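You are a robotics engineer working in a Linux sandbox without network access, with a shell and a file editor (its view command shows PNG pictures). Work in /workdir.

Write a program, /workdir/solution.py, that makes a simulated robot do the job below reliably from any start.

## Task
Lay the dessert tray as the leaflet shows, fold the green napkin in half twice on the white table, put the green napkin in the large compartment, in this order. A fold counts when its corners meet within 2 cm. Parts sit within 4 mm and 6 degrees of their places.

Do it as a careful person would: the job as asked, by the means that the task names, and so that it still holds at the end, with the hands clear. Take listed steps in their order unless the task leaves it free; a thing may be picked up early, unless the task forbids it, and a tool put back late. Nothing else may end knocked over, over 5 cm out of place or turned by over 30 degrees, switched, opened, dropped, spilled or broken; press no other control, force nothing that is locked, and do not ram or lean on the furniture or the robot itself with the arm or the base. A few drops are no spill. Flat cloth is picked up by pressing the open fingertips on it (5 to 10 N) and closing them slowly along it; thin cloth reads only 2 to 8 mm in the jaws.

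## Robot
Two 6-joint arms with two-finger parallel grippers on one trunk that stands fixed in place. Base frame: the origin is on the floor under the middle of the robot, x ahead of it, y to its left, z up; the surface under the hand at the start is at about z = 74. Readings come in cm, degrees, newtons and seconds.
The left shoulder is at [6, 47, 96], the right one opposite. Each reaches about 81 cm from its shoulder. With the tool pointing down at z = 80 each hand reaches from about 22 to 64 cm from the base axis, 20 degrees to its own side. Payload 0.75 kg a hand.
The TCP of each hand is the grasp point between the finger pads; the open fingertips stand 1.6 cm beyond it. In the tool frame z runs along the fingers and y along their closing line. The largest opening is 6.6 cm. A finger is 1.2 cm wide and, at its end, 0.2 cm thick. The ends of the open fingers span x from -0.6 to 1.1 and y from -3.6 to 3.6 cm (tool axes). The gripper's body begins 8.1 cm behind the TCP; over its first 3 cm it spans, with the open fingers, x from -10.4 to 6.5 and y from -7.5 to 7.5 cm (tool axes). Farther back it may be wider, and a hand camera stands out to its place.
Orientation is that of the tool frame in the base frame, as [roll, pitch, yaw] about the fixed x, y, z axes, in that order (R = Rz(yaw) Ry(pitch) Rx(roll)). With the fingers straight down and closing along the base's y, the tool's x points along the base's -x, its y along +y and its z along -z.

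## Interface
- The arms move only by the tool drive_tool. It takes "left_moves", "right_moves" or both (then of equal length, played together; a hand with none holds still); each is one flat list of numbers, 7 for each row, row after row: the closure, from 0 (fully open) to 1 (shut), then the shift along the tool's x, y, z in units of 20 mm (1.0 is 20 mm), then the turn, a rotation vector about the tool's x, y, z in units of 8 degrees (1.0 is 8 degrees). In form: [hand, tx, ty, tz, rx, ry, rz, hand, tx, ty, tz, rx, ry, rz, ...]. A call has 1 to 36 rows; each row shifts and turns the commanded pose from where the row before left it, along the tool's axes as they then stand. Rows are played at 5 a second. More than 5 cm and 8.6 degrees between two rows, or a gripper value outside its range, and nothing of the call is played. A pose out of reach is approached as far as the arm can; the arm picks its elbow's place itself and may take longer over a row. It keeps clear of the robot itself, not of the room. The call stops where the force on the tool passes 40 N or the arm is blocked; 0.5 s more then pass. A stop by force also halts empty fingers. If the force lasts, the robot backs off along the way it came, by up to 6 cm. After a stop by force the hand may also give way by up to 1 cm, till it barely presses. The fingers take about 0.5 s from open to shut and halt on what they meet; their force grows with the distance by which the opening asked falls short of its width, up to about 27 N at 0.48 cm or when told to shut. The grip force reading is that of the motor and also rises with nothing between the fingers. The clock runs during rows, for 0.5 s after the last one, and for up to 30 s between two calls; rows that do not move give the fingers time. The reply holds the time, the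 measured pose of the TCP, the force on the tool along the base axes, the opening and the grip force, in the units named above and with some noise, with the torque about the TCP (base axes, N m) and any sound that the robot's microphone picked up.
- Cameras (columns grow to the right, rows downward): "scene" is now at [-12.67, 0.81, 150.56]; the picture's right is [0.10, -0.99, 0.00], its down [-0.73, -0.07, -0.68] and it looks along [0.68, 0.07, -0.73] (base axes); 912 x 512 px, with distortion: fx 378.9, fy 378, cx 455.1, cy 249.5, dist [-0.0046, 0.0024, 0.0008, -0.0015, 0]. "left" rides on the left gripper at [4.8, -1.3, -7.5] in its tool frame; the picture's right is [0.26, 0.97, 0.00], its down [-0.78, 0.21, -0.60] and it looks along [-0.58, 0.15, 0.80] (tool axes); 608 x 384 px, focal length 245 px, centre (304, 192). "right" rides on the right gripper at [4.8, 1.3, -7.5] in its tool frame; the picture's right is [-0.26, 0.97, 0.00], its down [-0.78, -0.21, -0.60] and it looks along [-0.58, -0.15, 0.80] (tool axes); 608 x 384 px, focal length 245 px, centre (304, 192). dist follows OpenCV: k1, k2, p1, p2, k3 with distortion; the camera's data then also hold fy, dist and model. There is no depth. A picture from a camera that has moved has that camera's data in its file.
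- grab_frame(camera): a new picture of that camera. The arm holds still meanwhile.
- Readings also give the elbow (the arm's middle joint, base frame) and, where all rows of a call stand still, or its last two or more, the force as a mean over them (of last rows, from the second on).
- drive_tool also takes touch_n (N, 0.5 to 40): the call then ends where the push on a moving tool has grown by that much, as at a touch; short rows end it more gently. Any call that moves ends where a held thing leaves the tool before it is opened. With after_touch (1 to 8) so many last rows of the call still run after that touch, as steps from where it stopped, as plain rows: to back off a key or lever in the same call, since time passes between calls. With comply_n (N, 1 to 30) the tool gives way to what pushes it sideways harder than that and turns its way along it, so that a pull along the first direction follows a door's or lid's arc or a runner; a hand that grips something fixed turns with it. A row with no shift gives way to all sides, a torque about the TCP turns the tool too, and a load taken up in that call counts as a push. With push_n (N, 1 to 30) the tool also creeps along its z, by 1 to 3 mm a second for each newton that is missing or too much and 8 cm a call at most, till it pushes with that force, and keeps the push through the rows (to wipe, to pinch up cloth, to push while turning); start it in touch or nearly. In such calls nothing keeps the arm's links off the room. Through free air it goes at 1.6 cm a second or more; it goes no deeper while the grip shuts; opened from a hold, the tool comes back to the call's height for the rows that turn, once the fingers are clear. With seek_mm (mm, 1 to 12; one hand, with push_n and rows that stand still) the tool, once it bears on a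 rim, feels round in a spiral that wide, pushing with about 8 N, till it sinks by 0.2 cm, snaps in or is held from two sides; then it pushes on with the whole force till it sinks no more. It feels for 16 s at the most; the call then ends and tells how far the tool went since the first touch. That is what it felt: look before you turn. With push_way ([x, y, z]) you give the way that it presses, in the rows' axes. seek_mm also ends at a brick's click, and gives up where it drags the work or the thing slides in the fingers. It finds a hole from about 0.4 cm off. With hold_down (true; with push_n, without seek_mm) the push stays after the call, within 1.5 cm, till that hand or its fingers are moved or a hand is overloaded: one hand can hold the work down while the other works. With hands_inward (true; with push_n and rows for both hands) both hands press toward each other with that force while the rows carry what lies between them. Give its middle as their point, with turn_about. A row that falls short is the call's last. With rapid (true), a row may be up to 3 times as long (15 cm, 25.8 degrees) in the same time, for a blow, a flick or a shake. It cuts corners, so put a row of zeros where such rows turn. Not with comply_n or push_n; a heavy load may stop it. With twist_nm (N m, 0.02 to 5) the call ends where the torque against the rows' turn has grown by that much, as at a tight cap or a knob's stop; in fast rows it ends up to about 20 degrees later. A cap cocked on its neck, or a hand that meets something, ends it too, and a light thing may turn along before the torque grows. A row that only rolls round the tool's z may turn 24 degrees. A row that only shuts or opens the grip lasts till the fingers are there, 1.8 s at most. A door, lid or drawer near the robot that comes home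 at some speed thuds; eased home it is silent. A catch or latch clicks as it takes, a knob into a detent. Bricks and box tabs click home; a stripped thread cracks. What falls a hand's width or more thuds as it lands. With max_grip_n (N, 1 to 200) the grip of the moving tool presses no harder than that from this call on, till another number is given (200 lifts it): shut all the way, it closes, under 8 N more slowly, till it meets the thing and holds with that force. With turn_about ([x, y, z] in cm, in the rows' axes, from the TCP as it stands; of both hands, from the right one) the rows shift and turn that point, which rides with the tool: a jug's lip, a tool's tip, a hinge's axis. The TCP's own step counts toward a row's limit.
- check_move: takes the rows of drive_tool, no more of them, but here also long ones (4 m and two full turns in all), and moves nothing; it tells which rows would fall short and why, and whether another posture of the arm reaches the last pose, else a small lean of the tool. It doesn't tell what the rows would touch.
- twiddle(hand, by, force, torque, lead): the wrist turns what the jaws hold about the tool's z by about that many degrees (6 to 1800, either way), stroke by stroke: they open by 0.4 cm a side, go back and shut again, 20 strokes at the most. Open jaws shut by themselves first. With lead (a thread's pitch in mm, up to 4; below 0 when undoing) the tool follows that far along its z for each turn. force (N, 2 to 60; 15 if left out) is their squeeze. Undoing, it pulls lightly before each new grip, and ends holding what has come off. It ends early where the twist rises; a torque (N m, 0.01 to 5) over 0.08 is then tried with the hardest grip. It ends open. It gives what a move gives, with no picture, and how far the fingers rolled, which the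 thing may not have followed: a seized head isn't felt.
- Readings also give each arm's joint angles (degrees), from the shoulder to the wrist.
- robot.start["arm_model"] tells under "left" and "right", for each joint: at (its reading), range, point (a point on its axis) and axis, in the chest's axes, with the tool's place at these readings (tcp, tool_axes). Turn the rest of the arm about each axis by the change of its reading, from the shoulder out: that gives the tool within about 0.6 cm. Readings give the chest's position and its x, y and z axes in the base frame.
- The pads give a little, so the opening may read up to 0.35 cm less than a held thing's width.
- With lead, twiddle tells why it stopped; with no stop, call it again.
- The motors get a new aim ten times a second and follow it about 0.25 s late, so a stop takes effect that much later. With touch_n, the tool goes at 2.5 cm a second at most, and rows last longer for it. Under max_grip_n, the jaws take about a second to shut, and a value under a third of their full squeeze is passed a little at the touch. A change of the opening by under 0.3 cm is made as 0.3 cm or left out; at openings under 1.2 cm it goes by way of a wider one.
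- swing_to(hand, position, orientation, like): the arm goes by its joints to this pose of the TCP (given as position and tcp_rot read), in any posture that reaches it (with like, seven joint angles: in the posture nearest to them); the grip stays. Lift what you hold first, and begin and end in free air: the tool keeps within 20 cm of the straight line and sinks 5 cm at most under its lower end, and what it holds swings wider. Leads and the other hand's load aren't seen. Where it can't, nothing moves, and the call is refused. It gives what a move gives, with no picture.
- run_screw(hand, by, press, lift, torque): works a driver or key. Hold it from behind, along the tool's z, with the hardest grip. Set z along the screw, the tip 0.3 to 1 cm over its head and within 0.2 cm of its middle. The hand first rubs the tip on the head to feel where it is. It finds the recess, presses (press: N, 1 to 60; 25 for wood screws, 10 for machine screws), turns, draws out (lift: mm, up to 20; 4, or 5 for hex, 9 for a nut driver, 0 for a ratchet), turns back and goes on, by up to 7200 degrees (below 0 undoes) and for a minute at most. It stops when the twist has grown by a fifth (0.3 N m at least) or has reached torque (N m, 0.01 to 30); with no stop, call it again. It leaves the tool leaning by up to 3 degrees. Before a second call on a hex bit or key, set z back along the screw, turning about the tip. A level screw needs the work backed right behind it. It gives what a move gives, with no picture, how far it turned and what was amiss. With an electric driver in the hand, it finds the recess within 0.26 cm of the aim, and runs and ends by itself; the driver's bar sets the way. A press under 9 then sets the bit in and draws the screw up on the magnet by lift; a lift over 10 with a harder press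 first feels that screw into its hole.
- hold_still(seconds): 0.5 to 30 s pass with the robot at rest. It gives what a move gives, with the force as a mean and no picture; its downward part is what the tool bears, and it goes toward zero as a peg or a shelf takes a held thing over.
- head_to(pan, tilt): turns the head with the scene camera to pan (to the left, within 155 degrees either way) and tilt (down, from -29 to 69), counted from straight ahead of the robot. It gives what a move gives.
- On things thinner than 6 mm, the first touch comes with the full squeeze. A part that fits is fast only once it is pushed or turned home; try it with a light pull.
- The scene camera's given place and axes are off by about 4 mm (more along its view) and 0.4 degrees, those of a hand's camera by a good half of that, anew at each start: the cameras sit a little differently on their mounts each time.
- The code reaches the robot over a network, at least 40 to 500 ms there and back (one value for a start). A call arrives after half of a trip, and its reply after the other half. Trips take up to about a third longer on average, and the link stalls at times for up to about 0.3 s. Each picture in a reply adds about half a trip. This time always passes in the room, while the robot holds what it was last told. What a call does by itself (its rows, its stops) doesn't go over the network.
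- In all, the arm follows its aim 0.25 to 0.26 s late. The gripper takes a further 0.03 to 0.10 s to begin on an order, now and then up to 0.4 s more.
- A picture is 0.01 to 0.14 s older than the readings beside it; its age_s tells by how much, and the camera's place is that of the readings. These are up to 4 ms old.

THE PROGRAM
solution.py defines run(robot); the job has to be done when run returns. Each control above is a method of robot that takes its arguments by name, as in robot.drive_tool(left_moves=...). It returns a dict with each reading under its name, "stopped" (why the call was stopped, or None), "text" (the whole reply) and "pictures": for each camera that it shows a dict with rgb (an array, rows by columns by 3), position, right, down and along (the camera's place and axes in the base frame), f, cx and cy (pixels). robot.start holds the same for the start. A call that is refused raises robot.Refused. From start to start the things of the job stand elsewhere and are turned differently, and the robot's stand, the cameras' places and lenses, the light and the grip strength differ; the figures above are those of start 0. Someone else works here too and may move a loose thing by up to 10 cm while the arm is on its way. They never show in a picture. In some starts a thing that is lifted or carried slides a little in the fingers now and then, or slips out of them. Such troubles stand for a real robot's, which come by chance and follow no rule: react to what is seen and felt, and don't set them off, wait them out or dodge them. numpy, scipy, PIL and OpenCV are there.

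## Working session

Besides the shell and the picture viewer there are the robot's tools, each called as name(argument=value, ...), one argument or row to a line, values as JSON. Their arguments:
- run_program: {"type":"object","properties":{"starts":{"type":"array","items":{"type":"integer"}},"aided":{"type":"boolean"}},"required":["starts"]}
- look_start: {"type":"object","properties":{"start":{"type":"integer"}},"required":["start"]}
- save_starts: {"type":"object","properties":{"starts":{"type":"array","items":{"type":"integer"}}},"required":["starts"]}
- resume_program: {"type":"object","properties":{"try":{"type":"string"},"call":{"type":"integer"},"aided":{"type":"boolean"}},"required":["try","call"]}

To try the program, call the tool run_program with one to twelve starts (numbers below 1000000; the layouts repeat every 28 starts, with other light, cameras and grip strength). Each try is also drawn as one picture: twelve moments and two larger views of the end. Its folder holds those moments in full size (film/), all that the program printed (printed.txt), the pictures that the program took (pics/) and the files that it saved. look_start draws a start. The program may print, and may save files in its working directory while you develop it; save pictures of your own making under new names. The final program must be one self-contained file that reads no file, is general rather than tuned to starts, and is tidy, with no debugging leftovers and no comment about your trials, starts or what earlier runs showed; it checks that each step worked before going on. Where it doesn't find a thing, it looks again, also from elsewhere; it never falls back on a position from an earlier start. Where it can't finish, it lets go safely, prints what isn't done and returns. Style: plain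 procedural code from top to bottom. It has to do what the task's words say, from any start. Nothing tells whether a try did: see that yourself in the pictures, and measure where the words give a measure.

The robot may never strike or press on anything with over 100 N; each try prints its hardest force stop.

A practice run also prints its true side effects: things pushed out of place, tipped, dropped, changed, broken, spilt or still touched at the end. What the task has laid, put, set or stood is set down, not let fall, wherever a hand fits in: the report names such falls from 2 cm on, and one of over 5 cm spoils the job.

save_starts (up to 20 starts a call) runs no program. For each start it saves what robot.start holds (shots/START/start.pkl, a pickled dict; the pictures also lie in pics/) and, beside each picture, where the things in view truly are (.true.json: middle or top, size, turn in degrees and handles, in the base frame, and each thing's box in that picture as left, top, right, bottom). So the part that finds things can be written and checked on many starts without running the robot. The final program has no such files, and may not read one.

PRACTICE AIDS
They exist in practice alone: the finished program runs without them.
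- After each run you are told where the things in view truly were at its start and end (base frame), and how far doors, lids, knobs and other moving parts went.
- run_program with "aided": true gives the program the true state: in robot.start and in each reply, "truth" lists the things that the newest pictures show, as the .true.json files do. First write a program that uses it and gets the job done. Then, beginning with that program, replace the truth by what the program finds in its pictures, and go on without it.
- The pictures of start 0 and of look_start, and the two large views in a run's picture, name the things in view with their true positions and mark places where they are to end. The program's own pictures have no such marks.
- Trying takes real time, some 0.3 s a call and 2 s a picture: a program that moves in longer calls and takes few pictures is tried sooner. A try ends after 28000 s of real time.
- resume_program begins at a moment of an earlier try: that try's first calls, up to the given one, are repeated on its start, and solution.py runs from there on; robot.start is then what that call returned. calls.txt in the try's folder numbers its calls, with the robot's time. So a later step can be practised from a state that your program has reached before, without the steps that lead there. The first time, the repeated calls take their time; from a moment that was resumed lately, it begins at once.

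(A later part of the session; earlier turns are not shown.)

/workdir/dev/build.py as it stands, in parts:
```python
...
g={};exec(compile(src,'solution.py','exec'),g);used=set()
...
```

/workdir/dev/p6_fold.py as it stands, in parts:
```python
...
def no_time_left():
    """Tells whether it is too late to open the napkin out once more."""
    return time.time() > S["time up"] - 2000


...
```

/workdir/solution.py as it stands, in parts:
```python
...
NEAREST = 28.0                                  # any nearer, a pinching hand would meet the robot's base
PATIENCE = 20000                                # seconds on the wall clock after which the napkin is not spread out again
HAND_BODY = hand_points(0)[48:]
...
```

```bash
cd /workdir/dev; cat p4_lay.py
```

```text
# ---------------------------------------------------------------- room for the hands

def disc(radius):
    return cv2.getStructuringElement(cv2.MORPH_ELLIPSE, (2 * int(round(radius / CELL)) + 1,) * 2)


def on_map(layer, points):
    cells = np.clip(np.round((points[..., :2] - MAP_ORIGIN) / CELL), 0, np.array(MAP_XY.shape[:2]) - 1).astype(int)
    return layer[cells[..., 0], cells[..., 1]]


def spine(name, pose):
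    """The points round which a part's radius sweeps its footprint."""
    return pose[0] + np.outer(np.arange(-5, 6) if name == SPOON else [0], pose[1][:, 0])


def relief(without=None):
    """A map of how high things stand."""
    local = in_tray(np.dstack([MAP_XY, MAP_XY[..., 0]]))[..., :2]
    inside = (TRAY_HALF - abs(local)).min(-1)
    top = np.where((inside > 0.9) & (abs(local[..., 1] + 3.8) > 0.4), TRAY_FLOOR, 2.0) * (inside > 0)
    for name, pose in S["parts"].items():
        for point in spine(name, pose) if name != without else []:
            covered = norm(MAP_XY - point[:2]) < PARTS[name]["radius"]
            top[covered] = np.maximum(top[covered], point[2] + PARTS[name]["height"] - TABLE)
            if name == GLASS:
                top[norm(MAP_XY - point[:2]) < 2.55] -= 1.05
    if without != NAPKIN:
        top = np.maximum(top, np.minimum(1.5 * CELL * ndimage.distance_transform_edt(S["napkin"]), 6))
    local = (MAP_XY - S["leaflet"][:2]) @ rot_z(S["leaflet"][2])[:2, :2]
    top = np.maximum(top, np.clip(1.9 * (local[..., 0] + 1.5), 0, 27) * (abs(local[..., 1]) < 22))
    return np.float32(TABLE + np.where(MAP_XY[..., 0] < 19, 10, top))


def hand_points(opening):
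    """Points on the fingers, the camera and the gripper's body (tool frame); the fingertips come first."""
    points = []
    for back in (0, 1, 2, 3, 4.5, 6, 8):
        thick, broad = min(0.2 + 0.43 * back, 2.3), min(0.5 + 0.28 * back, 2.4)
        points += [(0.25 + x, s * (opening / 2 + y), TIP - back)
                   for x in (-broad, 0, broad) for y in (0, thick) for s in (-1, 1)]
    points += [(x, y, -7.2) for x in (3.5, 6.5) for y in (-3, 0, 3)]
    points += [(x, y, -8.1) for x in (-3, 0, 3) for y in np.linspace(-7.5, 7.5, 7)]
    points += [(x, y, z) for x in (-10.4, -7, 4) for y in (-3, 0, 3) for z in (-8.1, -12, -16)]
    return np.array(points)


def within_reach(hand, p, R):
    """The pose, drawn back as far as the arm's length and the leaflet demand."""
    for _ in range(40):
        body = p + hand_points(OPENING) @ R.T
        if inverse(hand, p, R)[2] < 42:
            p = p - 0.5 * unit(at(p - 20 * R[:, 2] - shoulder(hand), 0))
        elif (before_leaflet(body) + 0.5 * np.minimum(body[:, 2] - TABLE, 30)).min() < 2.5:
            p = p - [0.5, 0, 0]
        else:
            break
    return p, R


def travel(goals, over=TABLE + 12, alone=True):
    """Take empty hands to their poses above all that stands on the table; the other hand makes way."""
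    park(*[hand for hand in SIDE if alone and hand not in goals])
    routes = {}
    for hand, (p, R) in goals.items():
        p0, R0 = tcp(hand)
        height = over if norm(p - p0) > 2 or norm(turn_of(R0.T @ R)) > 10 else 0
        routes[hand] = [within_reach(hand, at(q, max(q[2], height)), Q) if height else (q, Q)
                        for q, Q in [(p0, R0)] + way(hand, p, R)] + [(p, R)]
    for _ in range(3):
        if not move(routes, step=3.5, rest=1) or all(norm(tcp(hand)[0] - goals[hand][0]) < 1.5 for hand in goals):
            return
        routes = {hand: way(hand, *routes[hand][-2]) + routes[hand][-1:] for hand in routes}
    raise Unfinished("an arm is blocked")


# ---------------------------------------------------------------- looking round

def napkin_mask(pic):
    mask = ndimage.binary_closing((pic["green"] > 0.1) & (pic["fingers"] == 0), iterations=3)
    labels, count = ndimage.label(mask)
    if count == 0:
        return mask
    return ndimage.binary_fill_holes(labels == 1 + np.bincount(labels.ravel())[1:].argmax())


def turn_head(pan):
    if S.get("pan") != pan:
        S["pan"], S["reply"] = pan, S["robot"].head_to(pan=pan, tilt=50)


def overview(pan=0.0):
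    """A scene picture with both hands out of the way."""
    park(*SIDE)
    turn_head(pan)
    return look("scene")


def move_tray(tray):
    """Note the tray's new place, to which what stands on it has gone along."""
    for name, (p, R) in S["parts"].items():
        if on_tray(p):
            S["parts"][name] = from_tray(in_tray(p), tray), rot_z(tray[2] - S["tray"][2]) @ R
    S["tray"] = tray


def take_stock(names, pan=0.0):
    """Find the tray, the napkin and these parts anew with the scene camera; returns the parts that were seen."""
    pic = overview(pan)
    tray, leaflet = find_tray(pic), find_leaflet(pic)
    if tray is not None and norm(from_tray(TRAY_POINTS, tray) - from_tray(TRAY_POINTS)).max() > 1:
        move_tray(tray)
    if leaflet is not None:
        S["leaflet"] = leaflet
    S["napkin"] = from_above(pic, napkin_mask(pic), TABLE + 0.5) > 0.5
    found = find_parts(pic, names)
    S["parts"].update(found)
    S["spout seen"] = False
    return found


def viewpoint(hand, target, R, distance):
    """The TCP's place from which the hand's camera sees the target just above the fingertips."""
    return target - R @ (S["mount"][hand][0] + distance * np.array([-0.4, 0.11 * SIDE[hand], 0.91]))


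def survey():
    """Find the tray, calibrate the robot on views of it, and find the other things."""
    for pan in (0.0, -15.0, -30.0, 15.0):
        pics = [overview(pan)]
        S["tray"], S["leaflet"] = find_tray(pics[0]), find_leaflet(pics[0])
        if S["tray"] is not None and S["leaflet"] is not None:
            break
    else:
        raise Unfinished("the tray or the leaflet is nowhere to be seen")
    middle = from_tray([0, -6, 1])
    views, out = [], bearing("right", middle)
    for roll, lean, distance in ((140, 0, 26), (70, 15, 26), (0, 0, 30), (0, 25, 28), (-70, 0, 26), (-140, 20, 26)):
        turns = [tool_axes(out + roll, lean + more, out) for more in (0, 15, 30)]
        views.append(("right", [(viewpoint("right", middle, R, distance), R) for R in turns]))
    for place, lean, roll in (((45, 30, 100), 30, 0), ((36, 3, 92), 0, 0), ((42, -3, 92), 35, 0),
                              ((40, -2, 96), 35, 50), ((32, -8, 96), 35, -50), ((32, -8, 96), 40, -110)):
        toward = heading(middle - place)
        views.append(("left", [(np.array(place, float), tool_axes(toward + roll, lean, toward))]))
    for hand, poses in views:
        for p, R in [pose for pose in poses if ease(hand, *pose) > 2][:1]:
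            travel({hand: within_reach(hand, p, R)})
            pics.append(look(hand))
    calibrate(pics)
    S["napkin"] = from_above(pics[0], napkin_mask(pics[0]), TABLE + 0.5) > 0.5


# ---------------------------------------------------------------- choosing grasps

TURNS = np.arange(0, 360, 15)                   # of the hand about the upright, counted from the part's heading
LEANS = (-40, -30, -20, -10, 0, 10, 20, 30, 40, 45, 50, 55, 60)
ROLLS = (0, -8, 8, -16, 16, -24, 24)            # of the spoon about its handle, to reach farther
MARGINS = ((0.0, 1000), (0.5, 6), (1.0, 2), (2.0, 0.7))     # what it costs to pass a thing closer than that


def rolled(pose, roll):
    """The pose tipped onto the edge of the spoon's handle."""
    edge = np.array([0, -0.5 * np.sign(roll), 0])
    return pose[0] + pose[1] @ (edge - rot_x(roll) @ edge), pose[1] @ rot_x(roll)


def grasp_pose(name, pose, lean, turn):
    R = pose[1] @ tool_axes(turn, lean)
    return pose[0] + pose[1] @ PARTS[name]["hold"] - R @ [0.3, 0, TIP - PARTS[name]["bite"]], R


def jaw_gap(name, in_place):
    """How far the jaws open round the part; among its neighbours on the tray there is less room."""
    return min(PARTS[name]["wide"] + (0.8 if in_place else 1.8), OPENING)


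def grasp_costs(name, pose, reliefs, in_place=False):
    """How awkward each grasp of the part is, by hand, lean, turn and roll; 1000 and more cannot be done."""
    points = hand_points(jaw_gap(name, in_place))
    back = TIP - points[:, 2]
    costs = np.full((2, len(LEANS), len(TURNS), len(ROLLS) if name == SPOON else 1), 1000.0)
    for i, j, r in np.ndindex(costs.shape[1:]):
        lean, turn = LEANS[i], TURNS[j]
        if name == SPOON and turn % 180:
            continue
        p, R = grasp_pose(name, rolled(pose, ROLLS[r]), lean, turn)
        body = p + points @ R.T
        cost = (lean / 25) ** 2 + 0.5 * (lean < 0) + (ROLLS[r] / 6) ** 2
        cost += in_place * (lean / (12 if name == CHERRY else 17 if lean > 0 and name in (GLASS, JUG, LID) else 23)) ** 4
        cost += sum(price for (margin, price), top in zip(MARGINS, reliefs)
                    if (body[:, 2] + 0.3 - (margin + 0.6) * np.minimum(back / 8, 1) < on_map(top, body)).any())
        if name == JUG and abs(lean) < 40:
            cost += np.interp(abs(wrap(turn)), (0, 30, 45, 60, 120, 135, 180), (0, 0.2, 1, 1000, 1000, 4, 3))
        for k, hand in enumerate(SIDE):
            spare = ease(hand, p, R) if norm(p - shoulder(hand)) < 82 else -1
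            if spare > 0:
                costs[k, i, j, r] = cost + 4 * np.exp(-spare / 10)
    return costs


def free_spots(name):
    """Places on the table with room for the part, and a map of how much room there is."""
    room = CELL * ndimage.distance_transform_edt((relief(without=name) == TABLE) & (MAP_XY[..., 0] > S["edge"] + 1))
    spots = [at(spot, TABLE) for spot in MAP_XY[48:150:16, 200:380:16].reshape(-1, 2)
             if on_map(room, spot) > (7 if name == SPOON else PARTS[name]["radius"] + 2)]
    return sorted(spots, key=lambda spot: norm(spot[:2] - [32, -4])), room


def plan_move(name, target):
    """The hand, the grasp and where to set the part down: at the target, or where it can be taken better."""
    top, pose = relief(without=name), S["parts"][name]
    reliefs = [cv2.dilate(top, disc(margin)) for margin, _ in MARGINS]
    in_place = norm(pose[0] - target[0]) < 1.5

    def pair(take, put, goal):
        """The cheapest way from one of the grasps take to one of the grasps put, with the same hand and lean."""
        costs = take.min(3)[..., None] + put.min(3)[..., None, :]
        if name in (JUG, SPOON):
            costs = costs + 1000 * (1 - np.eye(len(TURNS)))
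        k, i, j, end = np.unravel_index(costs.argmin(), costs.shape)
        goal = rolled((goal[0], goal[1] @ rot_z(TURNS[end] - TURNS[j])), ROLLS[put[k, i, end].argmin()])
        return costs.min(), list(SIDE)[k], (LEANS[i], TURNS[j], ROLLS[take[k, i, j].argmin()]), goal

    take, put = grasp_costs(name, pose, reliefs, in_place), grasp_costs(name, target, reliefs, True)
    best = pair(take, put, target)
    spots, room = free_spots(name)
    for spot in [spot for spot in spots if norm(spot - pose[0]) > 2][:12] if best[0] > 5 else []:
        there = grasp_costs(name, standing(spot - at(PARTS[name]["hold"], 0)), reliefs)
        for shift, yaw in enumerate(TURNS if name in (JUG, SPOON) else [0]):
            stop, costs = standing(spot - at(rot_z(yaw) @ PARTS[name]["hold"], 0), yaw), np.roll(there, -shift, 2)
            (first, *plan), second = pair(take, costs, stop), pair(costs, put, target)[0]
            if first + second + 5 < best[0] and on_map(room, spine(name, stop)).min() > 2.5:
                best = (first + second + 5, *plan)
    note("cost", best[0])
    if best[0] >= 1000:
        raise Unfinished(f"no hand can bring the {name} to its place")
    return best[1:]


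# ---------------------------------------------------------------- laying the tray

# Where the part is aimed (tool frame), try after try, till it sinks into its ring.
NUDGES = [(0, 0), (0.12, 0), (-0.12, 0), (0, 0.12), (0, -0.12)]


def look_by_tray(hand):
    """A hand's picture whose viewpoint is taken from the tray in it; None if the tray is not where it was."""
    pic = look(hand)
    hidden = pic["fingers"].copy()
    for name, pose in S["parts"].items():
        wall = turned((PARTS[name]["radius"] + 0.1, 0), (PARTS[name]["radius"] + 0.1, PARTS[name]["height"]))
        pixels = project(pic, (spine(name, pose)[:, None] + wall @ pose[1].T).reshape(-1, 3))
        pixels = pixels[pixels[:, 0] > -1e4]
        if len(pixels):
            cv2.fillConvexPoly(hidden, cv2.convexHull(np.int32(pixels)), 1.0)
    tray, (place, axes), matches = fit_tray({**pic, "fingers": hidden}, S["tray"], (10, 6, 4, 3), (0.1, 0.25))
    expected = np.sum(sample(hidden, project(pic, from_tray(TRAY_POINTS[TRAY_KINDS > 0])), 1) == 0)
    place = (place - at(tray, TABLE)) @ rot_z(tray[2])
    note("matches", len(matches[0]), int(expected), from_tray(place) - pic["eye"][0])
    if len(matches[0]) < max(10, 0.4 * expected):
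        return None
    if norm(from_tray(place) - pic["eye"][0]) > 0.35:
        move_tray(tray)
    pic["eye"] = from_tray(place), rot_z(S["tray"][2] - tray[2]) @ axes
    return pic


def tool_in(pic):
    """The tool's pose according to the picture's viewpoint."""
    offset, turn = mount(pic["camera"], S["error"][pic["camera"]])
    R = pic["eye"][1] @ turn.T
    return pic["eye"][0] - R @ offset, R


def turn_by_spout(pic, pose):
    """The jug's pose with the heading that the picture shows, if it shows it."""
    turned_pose = find_spout(pic, pose)
    if turned_pose is None:
        return pose
    S["spout seen"] = True
    return fit_part([pic], JUG, turned_pose, [0.2, 0.2, 0, 0, 0, 10], (0.3, 0.15))[0]


def locate(pic, name):
    """Measure a standing part in a hand's picture, searching for it if it has gone; tells whether it is seen."""
    p, R = S["parts"][name]
    pose, fit = max((fit_part([pic], name, (at(p, level(name, p)), R), on_table(name), (1.0, 0.5, 0.3, 0.15)[first:])
                     for first in (0, 1, 2)), key=lambda result: result[1])
    if fit < 0.5:
        for found in find_parts(pic, [name]).values():
            found, better = fit_part([pic], name, found, on_table(name))
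            if better > max(fit + 0.1, 0.5):
                pose, fit, S["spout seen"] = found, better, False
    note("locate", name, pose[0] - S["parts"][name][0], fit)
    if fit < (0.26 if name == CHERRY else 0.35):
        return False
    S["parts"][name] = turn_by_spout(pic, pose) if name == JUG else pose
    return True


def grip(hand, squeeze):
    set_jaws([hand], 0, max_grip_n=squeeze)
    drive({hand: [[1, 0, 0, 0, 0, 0, 0]] * 2})


def withdraw(hand, distance=8.0):
    p, R = tcp(hand)
    move({hand: [(p + 1.2 * UP - 0.6 * R[:, 2], R), within_reach(hand, p + UP - distance * R[:, 2], R)]},
         step=1.5, rest=1)


def pick(name, hand, lean, turn, roll, leeway):
    """Take the part with this grasp, unless it is turned by more than leeway from the plan; tells whether it is held."""
    part, planned = PARTS[name], S["parts"][name]
    gap = jaw_gap(name, norm(planned[0] - place_of(name)[0]) < 1.5)
    p, R = grasp_pose(name, rolled(planned, roll), lean, turn)
    travel({hand: within_reach(hand, p - 9 * R[:, 2], R)})
< truncated lines 318-323 >
...ow[1].T @ planned[1])) > leeway:
            withdraw(hand, 9 - (p - tcp(hand)[0]) @ R[:, 2])
            return False
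        p, R = grasp_pose(name, rolled(now, roll), lean, turn)
        if back:
            move({hand: [(p - back * R[:, 2], R)]}, step=1.0, rest=1)
        settle(hand, p - (back if back and back > 1 else 0) * R[:, 2], within=0.12)
    note("grasp off", (tcp(hand)[0] - p) @ R)
    grip(hand, part["squeeze"])
    note("width", width(hand))
    if abs(width(hand) - part["wide"] + 0.15) > 0.55:
        set_jaws([hand], gap)
        withdraw(hand)
        return False
    (p, R), now = tcp(hand), rolled(now, roll)
    held = R.T @ (now[0] - p), tool_axes(turn, lean).T if name == SPOON else R.T @ now[1]
    S["held"] = held[0] - [0, (held[0] + held[1] @ part["hold"])[1], 0], held[1]
    return True


def holds(hand, name):
    return width(hand) > 0.55 * PARTS[name]["wide"]


def watch_held(hand, name, by_tray):
    """Measure how the part sits in the fingers; returns the tool's pose as the picture gives it, or None."""
    p, R = tcp(hand)
    S["parts"][name] = p + R @ S["held"][0], R @ S["held"][1]
    pic = look_by_tray(hand) if by_tray else look(hand)
    if pic is None:
        return None
    p, R = tool_in(pic)
    if name == LID:                             # it has the jug's colour
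        pic["fingers"] = np.maximum(pic["fingers"], cv2.dilate(silhouette(pic, JUG, S["parts"][JUG]), np.ones((5, 5))))
    place, axes = p + R @ S["held"][0], R @ S["held"][1]
    pose, fit = fit_part([pic], name, (place, axes), [0.3, 0.2, 0.1, 0, 1.0, 0], (0.8, 0.4, 0.2, 0.12), R)
    for aside, down in itertools.product((0, -1, 1), (0.6, 1.4)) if fit < 0.45 else []:     # it may have slid
        slid, better = fit_part([pic], name, (place + aside * R[:, 0] - down * UP, axes), [0.6, 0.2, 0.6, 0, 1.0, 0],
                                (0.8, 0.4, 0.2, 0.12), R)
        if better > max(fit + 0.1, 0.5):
            pose, fit = slid, better
    if name == JUG:
        pose = turn_by_spout(pic, pose)
    note("held", R.T @ (pose[0] - p) - S["held"][0], turn_of(R.T @ pose[1] @ S["held"][1].T), fit)
    if fit > 0.3:
        S["held"] = R.T @ (pose[0] - p) * [1, name != CHERRY, 1], R.T @ pose[1]
    return p, R


def carrying_pose(goal, above):
    """The tool's pose that holds the part so far above the goal."""
    R = goal[1] @ S["held"][1].T
    return goal[0] + above * UP - R @ S["held"][0], R


def carry(hand, name, goal):
    """Bring the held part over its goal, no higher than what stands in the way demands."""
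    top, (p0, R0) = cv2.dilate(relief(without=name), disc(1.5)), tcp(hand)
    foot = spine(name, S["held"])[:, None] + turned((0, 0), (PARTS[name]["radius"], 0))[::3] @ S["held"][1].T
    points = np.vstack([hand_points(width(hand)), foot.reshape(-1, 3)])
    p1, R1 = carrying_pose(goal, 2.2)
    routes = []
    for detour in (0, -5, 5, -10, 10):
        aside = detour * unit(np.cross(p1 - p0, UP))
        route = [(p + aside * np.sin(np.pi * k / 24), R) for k, (p, R) in enumerate([(p0, R0)] + way(hand, p1, R1, 24))]
        heights = np.array([(on_map(top, p + points @ R.T) - points @ R[2]).max() + 1.6 for p, R in route])
        heights[[0, -1]] = np.maximum(heights[[0, -1]], [p0[2] + 1.6, p1[2]])
        heights = np.minimum(ndimage.maximum_filter1d(heights, 7), TABLE + 18)
        route = [(at(p, z), R) for (p, R), z in zip(route, heights)]
        if detour == 0 or min(ease(hand, *pose) for pose in route) > 0:
            routes.append((heights.mean() + 0.1 * abs(detour), [within_reach(hand, *pose) for pose in route[::2]]))
    route = min(routes, key=lambda route: route[0])[1]
    for leg in (route[:1], route[1:7], route[7:], [(p1, R1)]):
        if holds(hand, name):
            move({hand: leg}, step=2.0 if len(leg) > 1 else 1.0, rest=1)


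def lower(hand, name, goal, nudge):
    """Let the held part down on the goal, steered by the hand's camera; tells whether it got all the way down."""
    for above in (1.5, 0.8, -0.05):
        seen = holds(hand, name) and watch_held(hand, name, on_tray(goal[0]))
        if not seen and (above > 1 or not holds(hand, name)):
            S["lost"] = True
            return False
        p0, R0 = tcp(hand)
        p, R = seen or (p0, R0)
        aim = p0 + R0 @ R.T @ (goal[0] - p) + R0 @ at(nudge, 0), R0 @ R.T @ goal[1]
        note("put", p + R @ S["held"][0] - goal[0], turn_of(R @ S["held"][1] @ goal[1].T))
        if above > 1:
            follow({hand: [carrying_pose(aim, above)]}, rest=1, spread=4)
        elif above > 0:
            settle(hand, aim[0] + above * UP, -UP, S["held"][0], within=0.07, press=1.4)
        else:
            short = settle(hand, aim[0] + above * UP, -UP, S["held"][0], within=0.12)
    note("down", short)
    return short < 0.3


def put(name, hand, goal):
    """Set the held part down at the goal or, if it will not sink in there, on the table; tells which."""
    carry(hand, name, goal)
    for nudge in NUDGES:
        there = lower(hand, name, goal, nudge) or not on_tray(goal[0])
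        if there or S.get("lost"):
            break
        move({hand: [(tcp(hand)[0] + 2.2 * UP, tcp(hand)[1])]}, step=1.0, rest=1)
    if not there and holds(hand, name):
        spots = [standing(spot, heading(goal[1][:, 0]) + bearing(hand, spot) - bearing(hand, goal[0]))
                 for spot in free_spots(name)[0][:12]]
        goal = max(spots, key=lambda spot: ease(hand, *carrying_pose(spot, 0)))
        note("ASIDE")
        carry(hand, name, goal)
        lower(hand, name, goal, NUDGES[0])
    if not holds(hand, name):
        note("DROPPED")
        S["lost"] = True
    S["parts"][name], S["held"] = standing(goal[0], heading(goal[1][:, 0])), None
    set_jaws([hand], jaw_gap(name, on_tray(goal[0])))
    withdraw(hand)
    return there and not S.get("lost")


def place_of(name):
    """The pose that the leaflet gives the part, on the tray or on the part under it."""
    part = PARTS[name]
    foot = from_tray(part["place"]) if part["on"] == TRAY else S["parts"][part["on"]][0]
    if name == CHERRY:                          # the glass has some play in its ring
        foot = (foot + from_tray(PARTS[GLASS]["place"])) / 2
    return standing(at(foot, level(name, foot)), S["tray"][2])


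def side_view(hands, name, away_from):
    """A hand and its pose from which its camera sees the part aslant, unhidden and from another side."""
    target, top = S["parts"][name][0] + PARTS[name]["height"] * UP, cv2.dilate(relief(without=name), disc(1.5))
    views = []
    for hand, yaw, lean in itertools.product(hands, TURNS, (0, 15, 30)):
        R, ray = tool_axes(yaw, lean), tool_axes(yaw, 42)[:, 2]
        p = target - 21 * ray - R @ (S["mount"][hand][0] * [1, 0, 1])
        p[2] = max(p[2], TABLE + 11)
        sight, body = np.linspace(target - 7 * ray, target - 20 * ray, 14), p + hand_points(OPENING) @ R.T
        if ease(hand, p, R) > 0 and (body[:, 2] > on_map(top, body)).all():
            hidden = (sight[:, 2] - 2 < on_map(top, sight)).any()
            cost = 100 * hidden + abs(abs(wrap(yaw - away_from)) - 90) + 200 / (ease(hand, p, R) + 5)
            views.append((cost, hand, (p, R)))
    return min(views, key=lambda view: view[0])[1:] if views else (hands[0], tcp(hands[0]))


def sits_right(name, hand, within):
    """Look from two sides whether the part that the hand has just left sits level in its place."""
    set_jaws([hand], OPENING)
    first = look_by_tray(hand)
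    if first is None or not locate(first, name):
        S["lost"] = True
        return False
    travel({hand: side_view([hand], name, heading(-tcp(hand)[1][:, 0]))[1]})
    pics = [pic for pic in (first, look_by_tray(hand)) if pic]
    (p, R), fit = fit_part(pics, name, S["parts"][name], [0.5, 0.5, 0.05, 0, 0.5, 5] if name == SPOON else [0.5, 0.5, 0.4, 8, 8, 5 * (name == JUG)],
                           (0.6, 0.3, 0.2, 0.15), S["parts"][name][1])
    foot, axes = place_of(name)
    top = np.multiply(PARTS[name]["hold"], UP)
    off, tilt = p + R @ top - top - foot, np.degrees(np.arccos(min(R[2, 2], 1)))
    yaw = heading(R[:, 0])
    S["parts"][name] = standing(foot + at(off, 0), yaw)
    note("sits", name, off, "tilt", tilt, "yaw", wrap(yaw - S["tray"][2]), "fit", fit, len(pics))
    return (norm(off[:2]) < within
            and (name in (CHERRY, SPOON) or off[2] < 1.3 * within and tilt < 24 * within)
            and (name not in (JUG, SPOON) or abs(wrap(yaw - S["tray"][2])) < 13 * within))


def lay(name, waiting):
    """Bring one part to its place, by way of a free spot on the table if one grasp cannot do it."""
    allowance, S["spout seen"] = np.zeros(3), False
    for attempt in range(16):
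        if S.pop("lost", False) or name not in S["parts"]:
            take_stock(waiting)
        if name not in S["parts"]:
            continue
        if name == JUG and not S["spout seen"]:
            hand, pose = side_view(list(SIDE), JUG, 90 + 50 * attempt)
            set_jaws([hand], OPENING)
            travel({hand: pose})
            S["lost"] = not locate(look(hand), JUG)
            continue
        foot, axes = place_of(name)
        hand, grasp, goal = plan_move(name, (foot + allowance, axes))
        note("PLAN", name, hand, np.array(grasp), goal[0])
        if pick(name, hand, *grasp, 12 if attempt < 5 else 180) and put(name, hand, goal) and on_tray(goal[0]):
            if sits_right(name, hand, 0.25 + 0.01 * attempt + 0.02 * (name != CHERRY)):
                return
            if name in (MACARON, SPOON):            # nothing centres these, so aim off against the error seen
                allowance = np.clip(allowance + 0.4 * (place_of(name)[0] - S["parts"][name][0]), -0.3, 0.3)
    raise Unfinished(f"the {name} is not in its place")


def still_sits(name, within):
    """Tells whether a part that was laid earlier is still in its place."""
    for side in (0, 60):
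        travel({"right": side_view(["right"], name, side)[1]})
        if sits_right(name, "right", within if name == CHERRY else 0.42):
            return True
        if S.pop("lost", False):
            take_stock([name])
    return False


# ---------------------------------------------------------------- sliding the tray

HANDLES = np.array([(0, -18.1, 0.9), (0, 18.1, 0.9), (10.9, 3, 0.9), (-10.9, 3, 0.9)])      # on the rim
GYRATION = 11.5                                 # the tray's weight rests about this far from its middle


def tray_pose(middle, yaw):
    """The tray's place and heading when the middle of its large compartment is there."""
    return np.r_[middle[:2] - (rot_z(yaw) @ COMPARTMENT)[:2], yaw]


def drawn(handle, goal):
    """The places that the tray passes while this point of its rim, about which it is free to turn, goes to the goal."""
    start, turn = from_tray(COMPARTMENT), wrap(goal[2] - S["tray"][2])
    trays = [S["tray"]]
    for t in np.linspace(0, 1, 41)[1:]:
        place = from_tray(handle, tray_pose(start + t * (from_tray(COMPARTMENT, goal) - start), S["tray"][2] + t * turn))
        lever = rot_z(trays[-1][2]) @ handle
        yaw = trays[-1][2] + np.degrees(cross(lever, place - from_tray(handle, trays[-1])) / (lever @ lever + GYRATION ** 2))
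        trays.append(at(place - rot_z(yaw) @ handle, yaw))
    return trays[::4]


def plan_slide(goal, tried):
    """The right hand's poses along the stroke that brings the tray nearest to the goal, best from a hold not yet tried."""
    top, plans = cv2.dilate(relief(without=NAPKIN), disc(0.5)), []
    for handle in HANDLES:
        trays = drawn(handle, goal)
        miss = norm(from_tray(HANDLES, trays[-1]) - from_tray(HANDLES, goal)).mean()
        for side, lean in itertools.product((0, 180), (0, 15, -15, 30, -30, 42)):
            axes = [tool_axes(tray[2] + side + 90 * (handle[0] != 0), lean) for tray in trays]
            poses = [(from_tray(handle, tray) - R @ TIPS + 0.47 * abs(R[2, 0]) * UP, R) for tray, R in zip(trays, axes)]
            spare, body = min(ease("right", *pose) for pose in poses), poses[0][0] + hand_points(2.8)[24:] @ axes[0].T
            blocked = spare < 0 or (body[:, 2] < on_map(top, body)).any()
            repeats = sum(norm(poses[0][0] - p) < 0.3 for p in tried)
            plans.append((miss + (lean / 30) ** 2 + 2 * np.exp(-spare / 10) + 1000 * blocked + repeats ** 2, poses))
    cost, poses = min(plans, key=lambda plan: plan[0])
    note("stroke", cost, in_tray(poses[0][0]))
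    if cost >= 1000:
        raise Unfinished("the tray cannot be taken by its rim")
    return poses


def slide_tray(goal, within=2.0, degrees=10):
    """Take the tray by its rim and slide it along the table till it is that near to the goal."""
    tried = []
    while norm(goal[:2] - S["tray"][:2]) > within or abs(wrap(goal[2] - S["tray"][2])) > degrees:
        note("TRAY", S["tray"], "goal", goal)
        if len(tried) == 9:
            raise Unfinished("the tray could not be slid to where it is needed")
        (p, R), *route = plan_slide(goal, tried)
        tried.append(p)
        before = from_tray(HANDLES)
        travel({"right": within_reach("right", p + 7 * UP, R)})
        set_jaws(["right"], 2.8)
        if look_by_tray("right") is not None and norm(from_tray(HANDLES) - before).max() < 0.8:
            move({"right": [(p + 1.2 * UP, R)]}, step=1.0, rest=1)
            if settle("right", p, -UP, within=0.2) < 0.45:
                grip("right", 25)
            if 0.2 < width("right") < 2:
                move({"right": [(q - 0.15 * UP, Q) for q, Q in route]}, step=0.4, rest=1)
            set_jaws(["right"], 2.8, max_grip_n=200)
            withdraw("right")
        take_stock([])


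def tray_for_laying():
    """Where the tray has to be, and can be, for an upright hand to reach all its places."""
    out = max(np.array([(1, 0, 0), (-1, 0, 0), (0, 1, 0), (0, -1, 0)]), key=lambda out: out @ in_tray(shoulder("right")))
    others = np.vstack([spine(name, pose) for name, pose in S["parts"].items()] + [UP])
    places = np.array([np.add(part["place"], part["hold"]) for part in PARTS.values() if part["on"] == TRAY])
    for pull in range(13):
        farthest = norm((from_tray(places + pull * out) - shoulder("right"))[:, :2]).max()
        ahead = abs(in_tray(others) - (pull + 3) * out)[:, :2] < TRAY_HALF + 1.5
        if farthest < (57 if pull else 61) or ahead.all(1).any():
            break
    return at(from_tray(pull * out), S["tray"][2])


def tray_for_napkin(home):
    """The place nearest to its own where the tray has its large compartment open to the left and in reach."""
    (x, y, _), yaw = from_tray(COMPARTMENT, home), home[2]
    if abs(wrap(yaw)) > 135:
        yaw = -92.0
    elif abs(wrap(yaw, 90)) > 20:
        yaw -= wrap(yaw, 90)
    near = max(49, S["edge"] + 25) if wrap(yaw) < -45 else 45
    far = min(58, 40 + before_leaflet(np.linspace([50, -22], [50, 0])).min())
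    return tray_pose(np.array([np.clip(x, near, max(near, far)), min(y, -29.0)]), yaw)
```

```bash
cd /workdir/dev; sed -i 's/S\["time up"\] - 2000/S["time up"] - 1500/' p6_fold.py; python build.py; sed -i 's/^PATIENCE = 20000 /PATIENCE = 8800  /' ../solution.py; grep -n "^PATIENCE" ../solution.py; cp ../solution.py bak/tested_final1.py; python -c "
import runpy; g=runpy.run_path('/workdir/solution.py'); print(g['run'])"; ls ../runs | sed 's/.*start//' | sort -n | uniq | tr '\n' ' '; ls ../shots | sort -n | tr '\n' ' '
```

```text
unused ['run']
2314 lines, longest 148
1490:PATIENCE = 8800                                 # seconds on the wall clock after which the napkin is not spread out again
<function run at 0x7f8ead518fe0>
0 1 2 3 4 5 6 7 8 9 10 11 12 13 14 15 16 17 18 19 20 21 22 23 24 25 26 27 28 0 1 2 3 4 5 6 7 8 9 10 11 12 13 14 15 16 17 18 19 20 21 22 23 24 25 26 27 
```

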